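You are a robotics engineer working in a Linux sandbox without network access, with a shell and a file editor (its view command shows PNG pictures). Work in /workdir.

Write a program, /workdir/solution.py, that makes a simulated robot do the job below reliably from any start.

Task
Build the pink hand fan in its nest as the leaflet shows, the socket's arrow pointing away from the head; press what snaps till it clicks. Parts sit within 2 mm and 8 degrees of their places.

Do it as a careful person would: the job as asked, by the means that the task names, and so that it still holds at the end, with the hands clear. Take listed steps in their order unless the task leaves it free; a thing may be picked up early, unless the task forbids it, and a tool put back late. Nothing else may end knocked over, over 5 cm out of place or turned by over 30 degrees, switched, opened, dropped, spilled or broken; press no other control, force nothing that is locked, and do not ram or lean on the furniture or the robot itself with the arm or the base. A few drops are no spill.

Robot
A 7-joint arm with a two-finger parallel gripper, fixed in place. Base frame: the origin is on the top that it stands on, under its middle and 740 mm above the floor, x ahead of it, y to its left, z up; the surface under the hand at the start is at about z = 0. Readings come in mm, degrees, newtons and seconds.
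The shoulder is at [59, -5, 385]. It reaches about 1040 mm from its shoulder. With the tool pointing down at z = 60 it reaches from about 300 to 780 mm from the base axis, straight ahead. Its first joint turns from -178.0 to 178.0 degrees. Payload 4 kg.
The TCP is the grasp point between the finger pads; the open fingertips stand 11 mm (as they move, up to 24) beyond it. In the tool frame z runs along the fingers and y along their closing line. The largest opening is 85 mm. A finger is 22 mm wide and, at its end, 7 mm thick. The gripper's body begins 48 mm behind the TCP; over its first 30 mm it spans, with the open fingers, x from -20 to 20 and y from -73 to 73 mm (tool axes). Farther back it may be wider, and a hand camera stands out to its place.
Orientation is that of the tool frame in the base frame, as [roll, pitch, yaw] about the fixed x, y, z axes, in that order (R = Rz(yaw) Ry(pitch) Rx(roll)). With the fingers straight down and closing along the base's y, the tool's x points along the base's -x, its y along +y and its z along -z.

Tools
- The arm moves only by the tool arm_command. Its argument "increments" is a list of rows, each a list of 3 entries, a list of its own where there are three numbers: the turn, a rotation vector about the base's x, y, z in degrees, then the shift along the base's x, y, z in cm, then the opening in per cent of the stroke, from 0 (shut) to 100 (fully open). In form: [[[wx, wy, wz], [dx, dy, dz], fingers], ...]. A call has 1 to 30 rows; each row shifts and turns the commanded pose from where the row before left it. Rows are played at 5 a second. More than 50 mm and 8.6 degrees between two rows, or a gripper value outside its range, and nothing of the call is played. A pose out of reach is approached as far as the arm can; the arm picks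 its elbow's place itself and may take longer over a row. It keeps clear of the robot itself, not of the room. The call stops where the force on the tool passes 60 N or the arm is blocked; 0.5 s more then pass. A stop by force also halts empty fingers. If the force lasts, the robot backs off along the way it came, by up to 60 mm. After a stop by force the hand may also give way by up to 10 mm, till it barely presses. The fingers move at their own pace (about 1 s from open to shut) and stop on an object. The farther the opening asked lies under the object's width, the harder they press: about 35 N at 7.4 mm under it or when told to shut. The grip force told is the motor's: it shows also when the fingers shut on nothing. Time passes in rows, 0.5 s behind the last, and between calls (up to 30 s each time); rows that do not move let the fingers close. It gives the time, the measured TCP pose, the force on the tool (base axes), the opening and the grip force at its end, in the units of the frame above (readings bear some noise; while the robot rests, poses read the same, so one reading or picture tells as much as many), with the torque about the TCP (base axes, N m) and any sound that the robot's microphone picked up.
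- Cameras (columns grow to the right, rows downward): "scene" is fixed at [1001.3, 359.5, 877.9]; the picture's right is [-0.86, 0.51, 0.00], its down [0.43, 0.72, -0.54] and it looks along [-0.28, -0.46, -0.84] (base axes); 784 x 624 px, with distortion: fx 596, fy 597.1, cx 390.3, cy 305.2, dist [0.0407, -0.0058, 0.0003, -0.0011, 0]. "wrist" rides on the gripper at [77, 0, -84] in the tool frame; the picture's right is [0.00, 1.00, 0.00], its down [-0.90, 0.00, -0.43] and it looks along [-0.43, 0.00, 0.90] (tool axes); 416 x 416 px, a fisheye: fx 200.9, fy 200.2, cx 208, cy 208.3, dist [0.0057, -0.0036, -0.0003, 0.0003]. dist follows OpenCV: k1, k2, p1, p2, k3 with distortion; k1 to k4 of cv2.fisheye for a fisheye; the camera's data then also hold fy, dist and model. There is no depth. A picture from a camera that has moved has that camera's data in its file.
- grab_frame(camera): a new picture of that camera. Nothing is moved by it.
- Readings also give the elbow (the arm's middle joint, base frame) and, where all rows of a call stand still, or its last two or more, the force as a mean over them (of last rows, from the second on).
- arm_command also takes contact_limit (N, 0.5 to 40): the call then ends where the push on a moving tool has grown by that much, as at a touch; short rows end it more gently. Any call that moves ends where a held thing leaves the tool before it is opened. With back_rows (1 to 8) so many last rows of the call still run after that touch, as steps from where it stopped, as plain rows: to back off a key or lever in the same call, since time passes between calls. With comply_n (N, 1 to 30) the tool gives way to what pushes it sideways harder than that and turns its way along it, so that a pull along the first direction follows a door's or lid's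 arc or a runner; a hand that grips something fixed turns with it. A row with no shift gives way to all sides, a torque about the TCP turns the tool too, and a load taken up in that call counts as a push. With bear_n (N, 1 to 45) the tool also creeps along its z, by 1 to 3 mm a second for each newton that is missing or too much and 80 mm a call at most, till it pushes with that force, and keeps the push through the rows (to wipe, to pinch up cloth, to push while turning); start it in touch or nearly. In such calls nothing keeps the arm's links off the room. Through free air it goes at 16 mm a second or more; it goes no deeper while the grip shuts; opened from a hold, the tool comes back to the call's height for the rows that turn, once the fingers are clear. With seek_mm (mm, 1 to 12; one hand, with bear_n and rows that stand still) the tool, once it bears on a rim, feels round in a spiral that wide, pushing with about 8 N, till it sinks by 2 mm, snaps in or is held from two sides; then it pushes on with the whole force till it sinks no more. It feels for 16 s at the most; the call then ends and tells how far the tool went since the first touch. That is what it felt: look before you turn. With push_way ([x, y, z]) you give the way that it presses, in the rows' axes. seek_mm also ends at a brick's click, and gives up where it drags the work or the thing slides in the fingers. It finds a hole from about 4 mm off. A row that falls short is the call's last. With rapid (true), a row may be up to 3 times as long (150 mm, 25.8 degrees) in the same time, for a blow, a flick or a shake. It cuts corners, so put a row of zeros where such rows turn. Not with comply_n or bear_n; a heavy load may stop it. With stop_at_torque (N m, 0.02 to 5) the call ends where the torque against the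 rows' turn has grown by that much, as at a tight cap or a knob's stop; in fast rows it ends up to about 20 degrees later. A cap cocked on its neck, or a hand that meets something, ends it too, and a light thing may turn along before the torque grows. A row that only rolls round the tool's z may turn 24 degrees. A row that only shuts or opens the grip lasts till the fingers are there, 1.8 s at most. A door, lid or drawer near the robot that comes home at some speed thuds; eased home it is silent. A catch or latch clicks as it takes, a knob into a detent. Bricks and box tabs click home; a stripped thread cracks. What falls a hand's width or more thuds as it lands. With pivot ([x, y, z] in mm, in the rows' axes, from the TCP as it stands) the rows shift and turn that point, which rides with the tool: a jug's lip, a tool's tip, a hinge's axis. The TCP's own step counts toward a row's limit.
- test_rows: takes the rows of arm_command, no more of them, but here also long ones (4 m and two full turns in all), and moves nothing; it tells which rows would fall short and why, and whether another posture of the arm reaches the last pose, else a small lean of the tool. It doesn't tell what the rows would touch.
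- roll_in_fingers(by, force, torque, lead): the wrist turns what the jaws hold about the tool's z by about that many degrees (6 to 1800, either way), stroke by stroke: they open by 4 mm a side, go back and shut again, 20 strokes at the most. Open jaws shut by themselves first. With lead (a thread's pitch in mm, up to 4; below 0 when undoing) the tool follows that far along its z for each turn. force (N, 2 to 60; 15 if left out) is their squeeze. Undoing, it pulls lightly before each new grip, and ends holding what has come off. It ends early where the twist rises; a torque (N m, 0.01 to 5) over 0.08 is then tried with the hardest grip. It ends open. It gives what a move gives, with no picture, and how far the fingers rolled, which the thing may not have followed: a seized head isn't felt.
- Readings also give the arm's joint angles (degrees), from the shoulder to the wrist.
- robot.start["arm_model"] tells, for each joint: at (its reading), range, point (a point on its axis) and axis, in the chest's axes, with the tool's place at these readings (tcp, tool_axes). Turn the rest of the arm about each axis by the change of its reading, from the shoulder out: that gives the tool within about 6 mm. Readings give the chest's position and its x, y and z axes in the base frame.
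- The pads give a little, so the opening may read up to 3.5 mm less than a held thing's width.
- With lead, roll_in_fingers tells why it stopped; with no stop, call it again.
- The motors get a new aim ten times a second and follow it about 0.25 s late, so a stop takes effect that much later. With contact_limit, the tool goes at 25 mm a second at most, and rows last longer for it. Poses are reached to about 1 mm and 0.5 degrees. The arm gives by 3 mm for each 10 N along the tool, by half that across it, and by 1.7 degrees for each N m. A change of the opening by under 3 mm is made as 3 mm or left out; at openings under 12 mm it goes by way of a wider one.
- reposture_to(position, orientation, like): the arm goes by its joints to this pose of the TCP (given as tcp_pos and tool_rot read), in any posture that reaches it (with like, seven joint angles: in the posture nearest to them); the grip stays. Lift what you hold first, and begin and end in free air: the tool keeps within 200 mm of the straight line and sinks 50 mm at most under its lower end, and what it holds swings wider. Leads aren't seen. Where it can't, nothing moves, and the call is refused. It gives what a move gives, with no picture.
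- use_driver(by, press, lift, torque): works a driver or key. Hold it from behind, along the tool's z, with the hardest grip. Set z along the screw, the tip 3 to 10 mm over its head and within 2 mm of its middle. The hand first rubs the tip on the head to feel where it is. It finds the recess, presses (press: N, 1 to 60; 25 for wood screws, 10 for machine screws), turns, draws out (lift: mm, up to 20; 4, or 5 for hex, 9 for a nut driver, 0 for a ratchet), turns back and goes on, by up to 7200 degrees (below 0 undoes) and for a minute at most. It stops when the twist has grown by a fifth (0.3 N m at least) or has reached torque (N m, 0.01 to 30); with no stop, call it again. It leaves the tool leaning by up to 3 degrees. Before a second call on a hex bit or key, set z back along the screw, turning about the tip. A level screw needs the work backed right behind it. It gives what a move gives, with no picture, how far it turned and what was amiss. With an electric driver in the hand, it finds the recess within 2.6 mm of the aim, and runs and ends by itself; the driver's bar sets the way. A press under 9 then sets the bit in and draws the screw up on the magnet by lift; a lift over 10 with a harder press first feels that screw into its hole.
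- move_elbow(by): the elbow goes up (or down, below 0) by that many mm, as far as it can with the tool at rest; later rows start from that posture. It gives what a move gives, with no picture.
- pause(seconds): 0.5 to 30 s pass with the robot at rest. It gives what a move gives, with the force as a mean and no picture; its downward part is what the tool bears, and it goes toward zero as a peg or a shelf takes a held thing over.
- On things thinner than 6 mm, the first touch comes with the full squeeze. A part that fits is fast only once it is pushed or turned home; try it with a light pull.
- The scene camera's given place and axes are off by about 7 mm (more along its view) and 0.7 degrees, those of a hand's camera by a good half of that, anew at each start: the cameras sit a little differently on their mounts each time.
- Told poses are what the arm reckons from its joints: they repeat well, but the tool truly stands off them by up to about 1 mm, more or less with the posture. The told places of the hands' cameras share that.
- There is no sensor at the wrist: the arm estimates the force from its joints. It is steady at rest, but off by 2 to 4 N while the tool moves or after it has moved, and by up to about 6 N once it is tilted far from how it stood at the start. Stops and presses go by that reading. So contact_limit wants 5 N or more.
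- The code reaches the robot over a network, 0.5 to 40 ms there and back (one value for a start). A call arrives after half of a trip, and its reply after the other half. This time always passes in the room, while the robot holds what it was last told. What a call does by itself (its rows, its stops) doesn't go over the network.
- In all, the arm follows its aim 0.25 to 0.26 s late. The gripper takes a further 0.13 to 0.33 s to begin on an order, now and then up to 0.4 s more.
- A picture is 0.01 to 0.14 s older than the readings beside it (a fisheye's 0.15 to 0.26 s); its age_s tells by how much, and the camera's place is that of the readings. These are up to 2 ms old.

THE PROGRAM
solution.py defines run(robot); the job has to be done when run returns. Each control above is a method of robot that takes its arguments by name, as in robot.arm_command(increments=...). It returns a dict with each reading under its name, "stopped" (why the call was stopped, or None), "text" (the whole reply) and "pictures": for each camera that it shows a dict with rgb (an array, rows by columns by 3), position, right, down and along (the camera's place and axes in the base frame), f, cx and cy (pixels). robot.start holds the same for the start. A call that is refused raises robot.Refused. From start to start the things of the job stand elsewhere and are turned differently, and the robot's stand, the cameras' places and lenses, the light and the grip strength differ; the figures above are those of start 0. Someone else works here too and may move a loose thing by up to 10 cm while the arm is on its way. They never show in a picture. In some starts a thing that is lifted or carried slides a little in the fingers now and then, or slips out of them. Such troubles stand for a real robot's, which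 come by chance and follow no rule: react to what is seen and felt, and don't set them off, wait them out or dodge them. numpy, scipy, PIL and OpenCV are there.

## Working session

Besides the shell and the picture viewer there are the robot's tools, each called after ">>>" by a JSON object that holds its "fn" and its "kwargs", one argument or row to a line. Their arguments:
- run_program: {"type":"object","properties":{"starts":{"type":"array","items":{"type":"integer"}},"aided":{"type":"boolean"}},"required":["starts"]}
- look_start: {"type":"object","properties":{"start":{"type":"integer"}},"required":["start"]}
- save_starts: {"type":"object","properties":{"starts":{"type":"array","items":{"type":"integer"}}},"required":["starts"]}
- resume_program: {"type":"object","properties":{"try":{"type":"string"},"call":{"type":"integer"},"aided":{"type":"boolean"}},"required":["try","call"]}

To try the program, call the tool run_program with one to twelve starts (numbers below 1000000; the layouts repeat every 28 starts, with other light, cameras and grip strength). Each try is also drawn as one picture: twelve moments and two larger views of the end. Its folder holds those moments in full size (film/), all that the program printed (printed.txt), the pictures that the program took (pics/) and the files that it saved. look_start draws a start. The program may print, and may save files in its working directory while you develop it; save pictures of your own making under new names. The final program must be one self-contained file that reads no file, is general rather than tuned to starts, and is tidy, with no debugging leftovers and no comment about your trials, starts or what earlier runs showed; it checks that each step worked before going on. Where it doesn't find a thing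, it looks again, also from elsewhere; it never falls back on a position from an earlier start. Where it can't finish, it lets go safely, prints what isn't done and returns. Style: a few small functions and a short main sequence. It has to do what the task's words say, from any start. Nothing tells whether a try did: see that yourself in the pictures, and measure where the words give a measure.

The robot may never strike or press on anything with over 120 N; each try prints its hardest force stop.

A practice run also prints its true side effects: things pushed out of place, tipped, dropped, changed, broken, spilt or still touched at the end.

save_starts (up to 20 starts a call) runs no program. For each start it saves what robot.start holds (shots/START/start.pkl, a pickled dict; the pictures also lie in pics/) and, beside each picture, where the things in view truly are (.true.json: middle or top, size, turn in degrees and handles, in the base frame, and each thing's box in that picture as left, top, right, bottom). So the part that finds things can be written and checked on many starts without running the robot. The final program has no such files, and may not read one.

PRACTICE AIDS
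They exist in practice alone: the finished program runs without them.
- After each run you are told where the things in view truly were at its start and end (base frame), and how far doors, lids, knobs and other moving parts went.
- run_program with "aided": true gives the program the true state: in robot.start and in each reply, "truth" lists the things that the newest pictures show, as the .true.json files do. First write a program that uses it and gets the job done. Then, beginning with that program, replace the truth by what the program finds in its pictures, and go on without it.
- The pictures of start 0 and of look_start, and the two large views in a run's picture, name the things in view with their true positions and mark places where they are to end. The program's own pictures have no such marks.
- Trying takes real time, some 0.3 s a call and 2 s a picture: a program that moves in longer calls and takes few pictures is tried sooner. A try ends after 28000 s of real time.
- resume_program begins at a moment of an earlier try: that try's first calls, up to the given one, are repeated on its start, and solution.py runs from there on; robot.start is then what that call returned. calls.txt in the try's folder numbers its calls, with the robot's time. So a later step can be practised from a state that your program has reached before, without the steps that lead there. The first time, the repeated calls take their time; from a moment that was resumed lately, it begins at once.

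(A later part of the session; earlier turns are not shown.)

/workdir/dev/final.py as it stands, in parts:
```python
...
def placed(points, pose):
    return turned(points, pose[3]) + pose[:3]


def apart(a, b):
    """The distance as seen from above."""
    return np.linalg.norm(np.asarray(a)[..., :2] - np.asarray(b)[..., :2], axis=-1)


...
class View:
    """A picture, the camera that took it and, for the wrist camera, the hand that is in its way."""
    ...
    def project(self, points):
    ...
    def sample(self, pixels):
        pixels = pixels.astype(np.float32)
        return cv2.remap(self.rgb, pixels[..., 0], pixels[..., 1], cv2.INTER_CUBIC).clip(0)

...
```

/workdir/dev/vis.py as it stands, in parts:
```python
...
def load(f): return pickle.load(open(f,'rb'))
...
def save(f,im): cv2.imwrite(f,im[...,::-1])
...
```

>>> {"fn": "run_program", "kwargs": {
  "starts": [242,243,244,245,246,247,248,249,250,251,252,253]
}}

```text
start 242: the program ran to its end; ended at 498 s after 293 calls; force stops 0; side effects: none; picture: runs/087_start242/film.png
truly, at the start (base frame, mm): ribbed handle shell middle [699.0, -370.0, 11.0], turned 92.0 degrees; charging socket block middle [703.0, -480.0, 14.0], turned 92.0 degrees; fan battery cell middle [568.0, -101.0, 9.0], turned 102.0 degrees; switch board middle [630.0, -327.0, 10.0], turned 92.0 degrees; head housing middle [703.0, 95.0, 31.0], turned 60.0 degrees; small motor middle [763.0, 170.0, 19.0], turned 60.0 degrees; front grille middle [584.0, 149.0, 8.0], turned 60.0 degrees; cell clip middle [632.0, -397.0, 11.0], turned 92.0 degrees; button cap middle [634.0, -467.0, 10.0], turned 92.0 degrees; loose impeller middle [700.0, 191.0, 12.0], turned 60.0 degrees; display cap middle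 [642.0, 118.0, 8.0], turned 60.0 degrees; front ring middle [626.0, 228.0, 9.0], turned 60.0 degrees; handle cover middle [567.0, -399.0, 13.0], turned 92.0 degrees; boxed wrist strap middle [336.0, 247.0, 14.0], turned 89.0 degrees; boxed wrist strap middle [336.0, 299.0, 14.0], turned 88.0 degrees; boxed wrist strap middle [334.0, 196.0, 14.0], turned 90.0 degrees
truly, at the end (base frame, mm): ribbed handle shell middle [666.0, -163.0, 32.0], turned 90.0 degrees; head housing middle [665.0, -77.0, 35.0], turned 89.0 degrees; front grille middle [666.0, -68.0, 62.0], turned 89.0 degrees; button cap middle [666.0, -129.0, 47.0], turned 89.0 degrees; loose impeller middle [665.0, -67.0, 49.0], turned 90.0 degrees; display cap middle [666.0, -68.0, 65.0], turned 90.0 degrees; front ring middle [665.0, -67.0, 63.0], turned 90.0 degrees; handle cover middle [666.0, -163.0, 42.0], turned 90.0 degrees; handle parts tray middle [635.0, -397.0, 7.0], turned 92.0 degrees; hand fan leaflet middle [363.0, -93.0, 133.0], turned 95.0 degrees; head parts tray middle [663.0, 156.0, 7.0], turned 60.0 degrees
The fan is built.

start 243: the program ran to its end; ended at 495 s after 278 calls; force stops 0; side effects: none; picture: runs/087_start243/film.png
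truly, at the start (base frame, mm): ribbed handle shell middle [702.0, -218.0, 11.0], turned 89.0 degrees; charging socket block middle [699.0, -328.0, 14.0], turned 89.0 degrees; fan battery cell middle [547.0, 69.0, 9.0], turned 100.0 degrees; switch board middle [635.0, -171.0, 10.0], turned 89.0 degrees; head housing middle [720.0, 276.0, 31.0], turned 118.0 degrees; small motor middle [689.0, 366.0, 19.0], turned 118.0 degrees; front grille middle [612.0, 203.0, 8.0], turned 118.0 degrees; cell clip middle [633.0, -241.0, 11.0], turned 89.0 degrees; button cap middle [631.0, -311.0, 10.0], turned 89.0 degrees; loose impeller middle [638.0, 324.0, 12.0], turned 118.0 degrees; display cap middle [668.0, 236.0, 8.0], turned 118.0 degrees; front ring middle [567.0, 282.0, 9.0], turned 118.0 degrees; handle cover middle [568.0, -240.0, 13.0], turned 89.0 degrees; boxed wrist strap middle [334.0, 346.0, 14.0], turned 90.0 degrees; boxed wrist strap middle [336.0, 397.0, 14.0], turned 89.0 degrees; boxed wrist strap middle [336.0, 449.0, 14.0], turned 88.0 degrees
truly, at the end (base frame, mm): ribbed handle shell middle [665.0, -12.0, 32.0], turned 90.0 degrees; head housing middle [665.0, 74.0, 35.0], turned 89.0 degrees; front grille middle [665.0, 83.0, 62.0], turned 91.0 degrees; button cap middle [665.0, 22.0, 47.0], turned 91.0 degrees; loose impeller middle [665.0, 84.0, 49.0], turned 90.0 degrees; display cap middle [665.0, 83.0, 65.0], turned 91.0 degrees; front ring middle [665.0, 84.0, 63.0], turned 90.0 degrees; handle cover middle [665.0, -12.0, 42.0], turned 91.0 degrees; handle parts tray middle [636.0, -241.0, 7.0], turned 89.0 degrees; hand fan leaflet middle [367.0, -92.0, 133.0], turned 95.0 degrees; head parts tray middle [648.0, 274.0, 7.0], turned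 118.0 degrees
The fan is built.

start 244: the program ran to its end; ended at 476 s after 283 calls; force stops 0; side effects: none; picture: runs/087_start244/film.png
truly, at the start (base frame, mm): ribbed handle shell middle [701.0, -218.0, 11.0], turned 87.0 degrees; charging socket block middle [696.0, -327.0, 14.0], turned 87.0 degrees; fan battery cell middle [541.0, 41.0, 9.0], turned 94.0 degrees; switch board middle [636.0, -169.0, 10.0], turned 87.0 degrees; head housing middle [757.0, 236.0, 31.0], turned 63.0 degrees; small motor middle [813.0, 314.0, 19.0], turned 63.0 degrees; front grille middle [635.0, 284.0, 8.0], turned 63.0 degrees; cell clip middle [632.0, -239.0, 11.0], turned 87.0 degrees; button cap middle [629.0, -309.0, 10.0], turned 87.0 degrees; loose impeller middle [749.0, 332.0, 12.0], turned 63.0 degrees; display cap middle [694.0, 257.0, 8.0], turned 63.0 degrees; front ring middle [673.0, 366.0, 9.0], turned 63.0 degrees; handle cover middle [567.0, -236.0, 13.0], turned 87.0 degrees; boxed wrist strap middle [334.0, 346.0, 14.0], turned 90.0 degrees; boxed wrist strap middle [263.0, 346.0, 14.0], turned 90.0 degrees; boxed wrist strap middle [336.0, 397.0, 14.0], turned 89.0 degrees
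truly, at the end (base frame, mm): ribbed handle shell middle [665.0, -13.0, 32.0], turned 90.0 degrees; head housing middle [665.0, 74.0, 35.0], turned 90.0 degrees; front grille middle [666.0, 84.0, 62.0], turned 90.0 degrees; button cap middle [665.0, 21.0, 47.0], turned 91.0 degrees; loose impeller middle [665.0, 84.0, 49.0], turned 89.0 degrees; display cap middle [666.0, 84.0, 65.0], turned 89.0 degrees; front ring middle [665.0, 83.0, 63.0], turned 90.0 degrees; handle cover middle [665.0, -13.0, 42.0], turned 90.0 degrees; handle parts tray middle [635.0, -239.0, 7.0], turned 87.0 degrees; hand fan leaflet middle [337.0, -45.0, 133.0], turned 91.0 degrees; head parts tray middle [713.0, 295.0, 7.0], turned 63.0 degrees
The fan is built.

start 245: the program ran to its end; ended at 454 s after 269 calls; force stops 0; side effects: none; picture: runs/087_start245/film.png
truly, at the start (base frame, mm): ribbed handle shell middle [683.0, -271.0, 11.0], turned 91.0 degrees; charging socket block middle [685.0, -381.0, 14.0], turned 91.0 degrees; fan battery cell middle [560.0, -12.0, 9.0], turned 72.0 degrees; switch board middle [614.0, -228.0, 10.0], turned 91.0 degrees; head housing middle [676.0, 192.0, 31.0], turned 99.0 degrees; small motor middle [676.0, 288.0, 19.0], turned 99.0 degrees; front grille middle [550.0, 160.0, 8.0], turned 99.0 degrees; cell clip middle [616.0, -298.0, 11.0], turned 91.0 degrees; button cap middle [617.0, -368.0, 10.0], turned 91.0 degrees; loose impeller middle [614.0, 265.0, 12.0], turned 99.0 degrees; display cap middle [613.0, 172.0, 8.0], turned 99.0 degrees; front ring middle [533.0, 249.0, 9.0], turned 99.0 degrees; handle cover middle [551.0, -299.0, 13.0], turned 91.0 degrees; hand fan leaflet middle [368.0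, -164.0, 133.0], turned 85.0 degrees; handle parts tray middle [619.0, -297.0, 7.0], turned 91.0 degrees
truly, at the end (base frame, mm): ribbed handle shell middle [666.0, -63.0, 32.0], turned 90.0 degrees; head housing middle [665.0, 23.0, 35.0], turned 90.0 degrees; front grille middle [666.0, 33.0, 62.0], turned 89.0 degrees; button cap middle [665.0, -29.0, 47.0], turned 91.0 degrees; loose impeller middle [665.0, 33.0, 49.0], turned 89.0 degrees; display cap middle [666.0, 33.0, 65.0], turned 90.0 degrees; front ring middle [665.0, 32.0, 63.0], turned 89.0 degrees; handle cover middle [666.0, -63.0, 42.0], turned 90.0 degrees; handle parts tray middle [619.0, -297.0, 7.0], turned 91.0 degrees; hand fan leaflet middle [368.0, -164.0, 133.0], turned 85.0 degrees; head parts tray middle [607.0, 215.0, 7.0], turned 99.0 degrees
The fan is built.

start 246: the program ran to its end; ended at 465 s after 276 calls; force stops 0; side effects: none; picture: runs/087_start246/film.png
truly, at the start (base frame, mm): ribbed handle shell middle [628.0, -324.0, 11.0], turned 85.0 degrees; charging socket block middle [618.0, -433.0, 14.0], turned 85.0 degrees; fan battery cell middle [517.0, -23.0, 9.0], turned 79.0 degrees; switch board middle [564.0, -273.0, 10.0], turned 85.0 degrees; head housing middle [663.0, 156.0, 31.0], turned 63.0 degrees; small motor middle [719.0, 234.0, 19.0], turned 63.0 degrees; front grille middle [541.0, 204.0, 8.0], turned 63.0 degrees; cell clip middle [558.0, -342.0, 11.0], turned 85.0 degrees; button cap middle [551.0, -412.0, 10.0], turned 85.0 degrees; loose impeller middle [655.0, 252.0, 12.0], turned 63.0 degrees; display cap middle [600.0, 176.0, 8.0], turned 63.0 degrees; front ring middle [579.0, 286.0, 9.0], turned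 63.0 degrees; handle cover middle [493.0, -336.0, 13.0], turned 85.0 degrees; hand fan leaflet middle [288.0, -92.0, 133.0], turned 93.0 degrees; handle parts tray middle [561.0, -343.0, 7.0], turned 85.0 degrees
truly, at the end (base frame, mm): ribbed handle shell middle [615.0, -113.0, 32.0], turned 90.0 degrees; head housing middle [615.0, -26.0, 35.0], turned 89.0 degrees; front grille middle [616.0, -17.0, 62.0], turned 90.0 degrees; button cap middle [616.0, -79.0, 47.0], turned 90.0 degrees; loose impeller middle [615.0, -16.0, 49.0], turned 89.0 degrees; display cap middle [616.0, -17.0, 65.0], turned 89.0 degrees; front ring middle [615.0, -17.0, 63.0], turned 12.0 degrees; handle cover middle [615.0, -113.0, 42.0], turned 90.0 degrees; handle parts tray middle [561.0, -343.0, 7.0], turned 85.0 degrees; hand fan leaflet middle [288.0, -92.0, 133.0], turned 93.0 degrees; head parts tray middle [620.0, 215.0, 7.0], turned 63.0 degrees
Trying again, as the front ring was lost on its way.
The fan is built.

start 247: the program ran to its end; ended at 514 s after 283 calls; force stops 0; side effects: none; picture: runs/087_start247/film.png
truly, at the start (base frame, mm): ribbed handle shell middle [685.0, -216.0, 11.0], turned 87.0 degrees; charging socket block middle [679.0, -326.0, 14.0], turned 87.0 degrees; fan battery cell middle [522.0, 30.0, 9.0], turned 93.0 degrees; switch board middle [619.0, -168.0, 10.0], turned 87.0 degrees; head housing middle [761.0, 255.0, 31.0], turned 83.0 degrees; small motor middle [788.0, 347.0, 19.0], turned 83.0 degrees; front grille middle [630.0, 260.0, 8.0], turned 83.0 degrees; cell clip middle [616.0, -238.0, 11.0], turned 87.0 degrees; button cap middle [612.0, -308.0, 10.0], turned 87.0 degrees; loose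 impeller middle [722.0, 343.0, 12.0], turned 83.0 degrees; display cap middle [695.0, 253.0, 8.0], turned 83.0 degrees; front ring middle [639.0, 349.0, 9.0], turned 83.0 degrees; handle cover middle [551.0, -234.0, 13.0], turned 87.0 degrees; hand fan leaflet middle [373.0, 83.0, 133.0], turned 87.0 degrees; handle parts tray middle [619.0, -238.0, 7.0], turned 87.0 degrees
truly, at the end (base frame, mm): ribbed handle shell middle [666.0, -13.0, 32.0], turned 90.0 degrees; head housing middle [665.0, 74.0, 35.0], turned 90.0 degrees; front grille middle [666.0, 83.0, 62.0], turned 90.0 degrees; button cap middle [666.0, 21.0, 47.0], turned 90.0 degrees; loose impeller middle [665.0, 84.0, 49.0], turned 87.0 degrees; display cap middle [666.0, 83.0, 65.0], turned 89.0 degrees; front ring middle [665.0, 84.0, 63.0], turned 90.0 degrees; handle cover middle [666.0, -13.0, 42.0], turned 90.0 degrees; handle parts tray middle [619.0, -238.0, 7.0], turned 87.0 degrees; hand fan leaflet middle [373.0, 83.0, 133.0], turned 87.0 degrees; head parts tray middle [701.0, 296.0, 7.0], turned 83.0 degrees
The fan is built.

start 248: the program ran to its end; ended at 547 s after 301 calls; force stops 0; side effects: none; picture: runs/087_start248/film.png
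truly, at the start (base frame, mm): ribbed handle shell middle [679.0, -270.0, 11.0], turned 89.0 degrees; charging socket block middle [678.0, -380.0, 14.0], turned 89.0 degrees; fan battery cell middle [467.0, -100.0, 9.0], turned 89.0 degrees; switch board middle [611.0, -224.0, 10.0], turned 89.0 degrees; head housing middle [712.0, 226.0, 31.0], turned 90.0 degrees; small motor middle [728.0, 321.0, 19.0], turned 90.0 degrees; front grille middle [582.0, 215.0, 8.0], turned 90.0 degrees; cell clip middle [611.0, -294.0, 11.0], turned 89.0 degrees; button cap middle [610.0, -364.0, 10.0], turned 89.0 degrees; loose impeller middle [662.0, 308.0, 12.0], turned 90.0 degrees; display cap middle [647.0, 216.0, 8.0], turned 90.0 degrees; front ring middle [580.0, 305.0, 9.0], turned 90.0 degrees; handle cover middle [546.0, -293.0, 13.0], turned 89.0 degrees; hand fan leaflet middle [303.0, -99.0, 133.0], turned 98.0 degrees; head parts tray middle [647.0, 259.0, 7.0], turned 90.0 degrees; handle parts tray middle [614.0, -294.0, 7.0], turned 89.0 degrees
truly, at the end (base frame, mm): ribbed handle shell middle [615.0, -63.0, 32.0], turned 90.0 degrees; head housing middle [615.0, 23.0, 35.0], turned 89.0 degrees; front grille middle [615.0, 32.0, 62.0], turned 89.0 degrees; button cap middle [614.0, -29.0, 47.0], turned 91.0 degrees; loose impeller middle [615.0, 33.0, 49.0], turned 89.0 degrees; display cap middle [615.0, 32.0, 65.0], turned 90.0 degrees; front ring middle [615.0, 32.0, 63.0], turned 89.0 degrees; handle cover middle [615.0, -63.0, 42.0], turned 91.0 degrees; handle parts tray middle [614.0, -294.0, 7.0], turned 89.0 degrees; hand fan leaflet middle [303.0, -99.0, 133.0], turned 98.0 degrees; head parts tray middle [647.0, 259.0, 7.0], turned 90.0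 degrees
Trying again, as the cell clip could not be gripped.
The fan is built.

start 249: the program ran to its end; ended at 476 s after 283 calls; force stops 0; side effects: none; picture: runs/087_start249/film.png
truly, at the start (base frame, mm): ribbed handle shell middle [676.0, -368.0, 11.0], turned 87.0 degrees; charging socket block middle [671.0, -478.0, 14.0], turned 87.0 degrees; fan battery cell middle [512.0, -193.0, 12.0], turned 90.0 degrees; switch board middle [611.0, -320.0, 10.0], turned 87.0 degrees; head housing middle [628.0, 110.0, 31.0], turned 85.0 degrees; small motor middle [651.0, 203.0, 19.0], turned 85.0 degrees; front grille middle [497.0, 109.0, 8.0], turned 85.0 degrees; cell clip middle [607.0, -390.0, 11.0], turned 87.0 degrees; button cap middle [604.0, -459.0, 10.0], turned 87.0 degrees; loose impeller middle [585.0, 196.0, 12.0], turned 85.0 degrees; display cap middle [562.0, 105.0, 8.0], turned 85.0 degrees; front ring middle [502.0, 199.0, 9.0], turned 85.0 degrees; handle cover middle [542.0, -386.0, 13.0], turned 87.0 degrees; hand fan leaflet middle [308.0, -206.0, 133.0], turned 83.0 degrees; handle parts tray middle [610.0, -390.0, 7.0], turned 87.0 degrees
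truly, at the end (base frame, mm): ribbed handle shell middle [615.0, -163.0, 32.0], turned 90.0 degrees; head housing middle [615.0, -76.0, 35.0], turned 90.0 degrees; front grille middle [615.0, -67.0, 62.0], turned 79.0 degrees; button cap middle [615.0, -129.0, 47.0], turned 90.0 degrees; loose impeller middle [615.0, -66.0, 49.0], turned 77.0 degrees; display cap middle [615.0, -67.0, 65.0], turned 76.0 degrees; front ring middle [615.0, -67.0, 63.0], turned 77.0 degrees; handle cover middle [615.0, -163.0, 42.0], turned 90.0 degrees; handle parts tray middle [610.0, -390.0, 7.0], turned 87.0 degrees; hand fan leaflet middle [308.0, -206.0, 133.0], turned 83.0 degrees; head parts tray middle [566.0, 148.0, 7.0], turned 85.0 degrees
Trying again, as the head housing could not be gripped.
The fan is built.

start 250: the program ran to its end; ended at 481 s after 281 calls; force stops 0; side effects: none; picture: runs/087_start250/film.png
truly, at the start (base frame, mm): ribbed handle shell middle [680.0, -323.0, 11.0], turned 90.0 degrees; charging socket block middle [680.0, -433.0, 14.0], turned 90.0 degrees; fan battery cell middle [516.0, -154.0, 9.0], turned 99.0 degrees; switch board middle [612.0, -278.0, 10.0], turned 90.0 degrees; head housing middle [758.0, 152.0, 31.0], turned 100.0 degrees; small motor middle [756.0, 248.0, 19.0], turned 100.0 degrees; front grille middle [632.0, 116.0, 8.0], turned 100.0 degrees; cell clip middle [612.0, -348.0, 11.0], turned 90.0 degrees; button cap middle [612.0, -418.0, 10.0], turned 90.0 degrees; loose impeller middle [694.0, 223.0, 12.0], turned 100.0 degrees; display cap middle [696.0, 130.0, 8.0], turned 100.0 degrees; front ring middle [613.0, 204.0, 9.0], turned 100.0 degrees; handle cover middle [547.0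, -348.0, 13.0], turned 90.0 degrees; hand fan leaflet middle [358.0, -151.0, 133.0], turned 83.0 degrees; handle parts tray middle [615.0, -348.0, 7.0], turned 90.0 degrees
truly, at the end (base frame, mm): ribbed handle shell middle [665.0, -112.0, 32.0], turned 90.0 degrees; head housing middle [665.0, -26.0, 35.0], turned 90.0 degrees; front grille middle [665.0, -16.0, 62.0], turned 91.0 degrees; button cap middle [665.0, -78.0, 47.0], turned 91.0 degrees; loose impeller middle [665.0, -16.0, 49.0], turned 90.0 degrees; display cap middle [665.0, -16.0, 65.0], turned 90.0 degrees; front ring middle [665.0, -16.0, 63.0], turned 90.0 degrees; handle cover middle [665.0, -112.0, 42.0], turned 90.0 degrees; handle parts tray middle [615.0, -348.0, 7.0], turned 90.0 degrees; hand fan leaflet middle [358.0, -151.0, 133.0], turned 83.0 degrees; head parts tray middle [688.0, 172.0, 7.0], turned 100.0 degrees
The fan is built.

start 251: the program ran to its end; ended at 428 s after 256 calls; force stops 0; side effects: none; picture: runs/087_start251/film.png
truly, at the start (base frame, mm): ribbed handle shell middle [615.0, -319.0, 11.0], turned 88.0 degrees; charging socket block middle [612.0, -429.0, 14.0], turned 88.0 degrees; fan battery cell middle [512.0, -143.0, 12.0], turned 90.0 degrees; switch board middle [549.0, -272.0, 10.0], turned 88.0 degrees; head housing middle [711.0, 205.0, 31.0], turned 113.0 degrees; small motor middle [688.0, 298.0, 19.0], turned 113.0 degrees; front grille middle [596.0, 143.0, 8.0], turned 113.0 degrees; cell clip middle [546.0, -342.0, 11.0], turned 88.0 degrees; button cap middle [544.0, -412.0, 10.0], turned 88.0 degrees; loose impeller middle [633.0, 261.0, 12.0], turned 113.0 degrees; display cap middle [655.0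, 170.0, 8.0], turned 113.0 degrees; front ring middle [558.0, 225.0, 9.0], turned 113.0 degrees; handle cover middle [482.0, -340.0, 13.0], turned 88.0 degrees; handle parts tray middle [549.0, -342.0, 7.0], turned 88.0 degrees; hand fan leaflet middle [315.0, -32.0, 133.0], turned 90.0 degrees
truly, at the end (base frame, mm): ribbed handle shell middle [615.0, -113.0, 32.0], turned 90.0 degrees; head housing middle [615.0, -27.0, 35.0], turned 89.0 degrees; front grille middle [615.0, -17.0, 62.0], turned 89.0 degrees; button cap middle [615.0, -79.0, 47.0], turned 91.0 degrees; loose impeller middle [615.0, -17.0, 49.0], turned 89.0 degrees; display cap middle [615.0, -17.0, 65.0], turned 89.0 degrees; front ring middle [615.0, -17.0, 63.0], turned 89.0 degrees; handle cover middle [615.0, -113.0, 42.0], turned 90.0 degrees; handle parts tray middle [549.0, -342.0, 7.0], turned 88.0 degrees; hand fan leaflet middle [315.0, -32.0, 133.0], turned 90.0 degrees; head parts tray middle [638.0, 209.0, 7.0], turned 113.0 degrees
The fan is built.

start 252: the program ran to its end; ended at 584 s after 327 calls; force stops 0; side effects: none; picture: runs/087_start252/film.png
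truly, at the start (base frame, mm): ribbed handle shell middle [688.0, -318.0, 11.0], turned 93.0 degrees; charging socket block middle [693.0, -428.0, 14.0], turned 93.0 degrees; fan battery cell middle [514.0, -111.0, 9.0], turned 78.0 degrees; switch board middle [618.0, -276.0, 10.0], turned 93.0 degrees; head housing middle [778.0, 171.0, 31.0], turned 94.0 degrees; small motor middle [787.0, 266.0, 19.0], turned 94.0 degrees; front grille middle [649.0, 149.0, 8.0], turned 94.0 degrees; cell clip middle [621.0, -346.0, 11.0], turned 93.0 degrees; button cap middle [624.0, -416.0, 10.0], turned 93.0 degrees; loose impeller middle [723.0, 249.0, 12.0], turned 94.0 degrees; display cap middle [714.0, 156.0, 8.0], turned 94.0 degrees; front ring middle [640.0, 239.0, 9.0], turned 94.0 degrees; handle cover middle [556.0, -349.0, 13.0], turned 93.0 degrees; hand fan leaflet middle [341.0, -136.0, 133.0], turned 90.0 degrees; head parts tray middle [711.0, 199.0, 7.0], turned 94.0 degrees; boxed wrist strap middle [334.0, 246.0, 14.0], turned 90.0 degrees
truly, at the end (base frame, mm): ribbed handle shell middle [665.0, -113.0, 32.0], turned 90.0 degrees; head housing middle [665.0, -27.0, 35.0], turned 90.0 degrees; front grille middle [666.0, -17.0, 62.0], turned 93.0 degrees; button cap middle [664.0, -79.0, 47.0], turned 90.0 degrees; loose impeller middle [665.0, -17.0, 49.0], turned 94.0 degrees; display cap middle [666.0, -17.0, 65.0], turned 94.0 degrees; front ring middle [665.0, -17.0, 63.0], turned 94.0 degrees; handle cover middle [665.0, -113.0, 42.0], turned 90.0 degrees; handle parts tray middle [624.0, -346.0, 7.0], turned 93.0 degrees; hand fan leaflet middle [341.0, -136.0, 133.0], turned 90.0 degrees; head parts tray middle [711.0, 199.0, 7.0],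 turned 94.0 degrees
Trying again, as the battery cell was lost on its way.
Trying again, as the head housing stuck above its seat.
Trying again, as the motor was lost on its way.
The fan is built.

start 253: the program ran to its end; ended at 610 s after 349 calls; force stops 0; side effects: none; picture: runs/087_start253/film.png
truly, at the start (base frame, mm): ribbed handle shell middle [638.0, -277.0, 11.0], turned 88.0 degrees; charging socket block middle [635.0, -387.0, 14.0], turned 88.0 degrees; fan battery cell middle [457.0, -39.0, 9.0], turned 95.0 degrees; switch board middle [572.0, -230.0, 10.0], turned 88.0 degrees; head housing middle [665.0, 206.0, 31.0], turned 66.0 degrees; small motor middle [717.0, 287.0, 19.0], turned 66.0 degrees; front grille middle [541.0, 247.0, 8.0], turned 66.0 degrees; cell clip middle [570.0, -300.0, 11.0], turned 88.0 degrees; button cap middle [567.0, -370.0, 10.0], turned 88.0 degrees; loose impeller middle [652.0, 301.0, 12.0], turned 66.0 degrees; display cap middle [602.0, 223.0, 8.0], turned 66.0 degrees; front ring middle [575.0, 331.0, 9.0], turned 66.0 degrees; handle cover middle [505.0, -298.0, 13.0], turned 88.0 degrees; head parts tray middle [619.0, 262.0, 7.0], turned 66.0 degrees; boxed wrist strap middle [284.0, 296.0, 14.0], turned 90.0 degrees; boxed wrist strap middle [286.0, 347.0, 14.0], turned 89.0 degrees
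truly, at the end (base frame, mm): ribbed handle shell middle [615.0, -63.0, 32.0], turned 90.0 degrees; head housing middle [615.0, 23.0, 35.0], turned 90.0 degrees; front grille middle [616.0, 32.0, 62.0], turned 90.0 degrees; button cap middle [615.0, -29.0, 47.0], turned 90.0 degrees; loose impeller middle [615.0, 32.0, 49.0], turned 91.0 degrees; display cap middle [616.0, 32.0, 65.0], turned 88.0 degrees; front ring middle [615.0, 32.0, 63.0], turned 66.0 degrees; handle cover middle [615.0, -63.0, 42.0], turned 90.0 degrees; handle parts tray middle [573.0, -300.0, 7.0], turned 88.0 degrees; hand fan leaflet middle [302.0, -122.0, 133.0], turned 84.0 degrees; head parts tray middle [619.0, 262.0, 7.0], turned 66.0 degrees
Trying again, as the cell clip could not be gripped.
Trying again, as the display cap was lost on its way.
Trying again, as the display cap could not be gripped.
Trying again, as the display cap could not be gripped.
Trying again, as the display cap was lost on its way.
The fan is built.
```

```bash
cd /workdir && cat > dev/inner2.py <<'E'
# the last picture from above the handle that still shows the cell, for runs without logs
import sys,json,glob
exec(open('dev/final.py').read())
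from PIL import Image,ImageDraw
N={0:(665,-113),1:(615,-63),2:(615,-63),3:(715,-113),4:(513,-235,180),5:(665,-113),6:(665,-13),7:(665,-13),8:(665,-113),9:(479,390,135),10:(615,-13),11:(715,-63),12:(715,-63),13:(665,-13),14:(715,-113),15:(665,-113),16:(665,-13),17:(715,-163),18:(665,-163),19:(665,-13),20:(665,-13),21:(665,-63),22:(615,-113),23:(665,-13),24:(615,-63),25:(615,-163),26:(665,-113),27:(615,-113)}
tiles=[]
for d in sorted(glob.glob(f'runs/{sys.argv[1]}_*')):
    s=int(d.split('start')[1]); n=N[s%28]; nest=np.array([n[0],n[1],0,(n+(90,))[2]],float)
    for f in sorted(glob.glob(d+'/pics/*wrist.png'))[::-1]:
        j=json.load(open(f[:-3]+'json')); j['position']=np.array(j['position'])
        if apart(j['position'],placed([45,0,0],nest))<25 and j['position'][2]<200: break
    j['rgb']=np.array(Image.open(f).convert('RGB')); v=View(j)
    X,Y=np.meshgrid(np.arange(-70,130,.4),np.arange(32,-32,-.4))
    im=Image.fromarray(v.sample(v.project(placed(np.stack([X,Y,0*X+42],-1),nest))).clip(0,255).astype(np.uint8))
    ImageDraw.Draw(im).text((2,2),str(s),fill='yellow'); tiles.append(im)
w,h=tiles[0].size; S=Image.new('RGB',(3*w,h*((len(tiles)+2)//3)))
for i,t in enumerate(tiles): S.paste(t,(w*(i%3),h*(i//3)))
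S.save('dev/tmp.png')
E
python3 dev/inner2.py 087; cp solution.py dev/final_v14.py; for d in runs/087_*; do echo $d snaps $(grep -c -i "snap" $d/calls.txt) thud $(grep -c -i thud $d/calls.txt); done; head -c 600 runs/087_start253/calls.txt
```

```text
runs/087_start242 snaps 0 thud 0
runs/087_start243 snaps 0 thud 0
runs/087_start244 snaps 0 thud 0
runs/087_start245 snaps 0 thud 0
runs/087_start246 snaps 0 thud 0
runs/087_start247 snaps 0 thud 0
runs/087_start248 snaps 0 thud 0
runs/087_start249 snaps 0 thud 0
runs/087_start250 snaps 0 thud 0
runs/087_start251 snaps 0 thud 0
runs/087_start252 snaps 0 thud 0
runs/087_start253 snaps 0 thud 0
1 1.6 s arm_command
2 3.6 s arm_command
3 7.0 s reposture_to
4 9.8 s arm_command
5 9.8 s grab_frame
6 12.1 s arm_command
7 12.1 s grab_frame
8 15.4 s arm_command
9 15.4 s grab_frame
10 19.9 s arm_command
11 19.9 s grab_frame
12 22.7 s arm_command
13 22.7 s grab_frame
14 26.1 s arm_command
15 26.1 s grab_frame
16 28.3 s arm_command
17 28.3 s grab_frame
18 31.2 s arm_command
19 31.2 s grab_frame
20 34.3 s arm_command
21 34.3 s grab_frame
22 37.0 s arm_command
23 37.0 s grab_frame
24 59.4 s arm_command
25 59.4 s grab_frame
26 61.3 s arm_command
27 61.3 s grab_frame
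28 63.6 s arm_command
29 63.6 s
```

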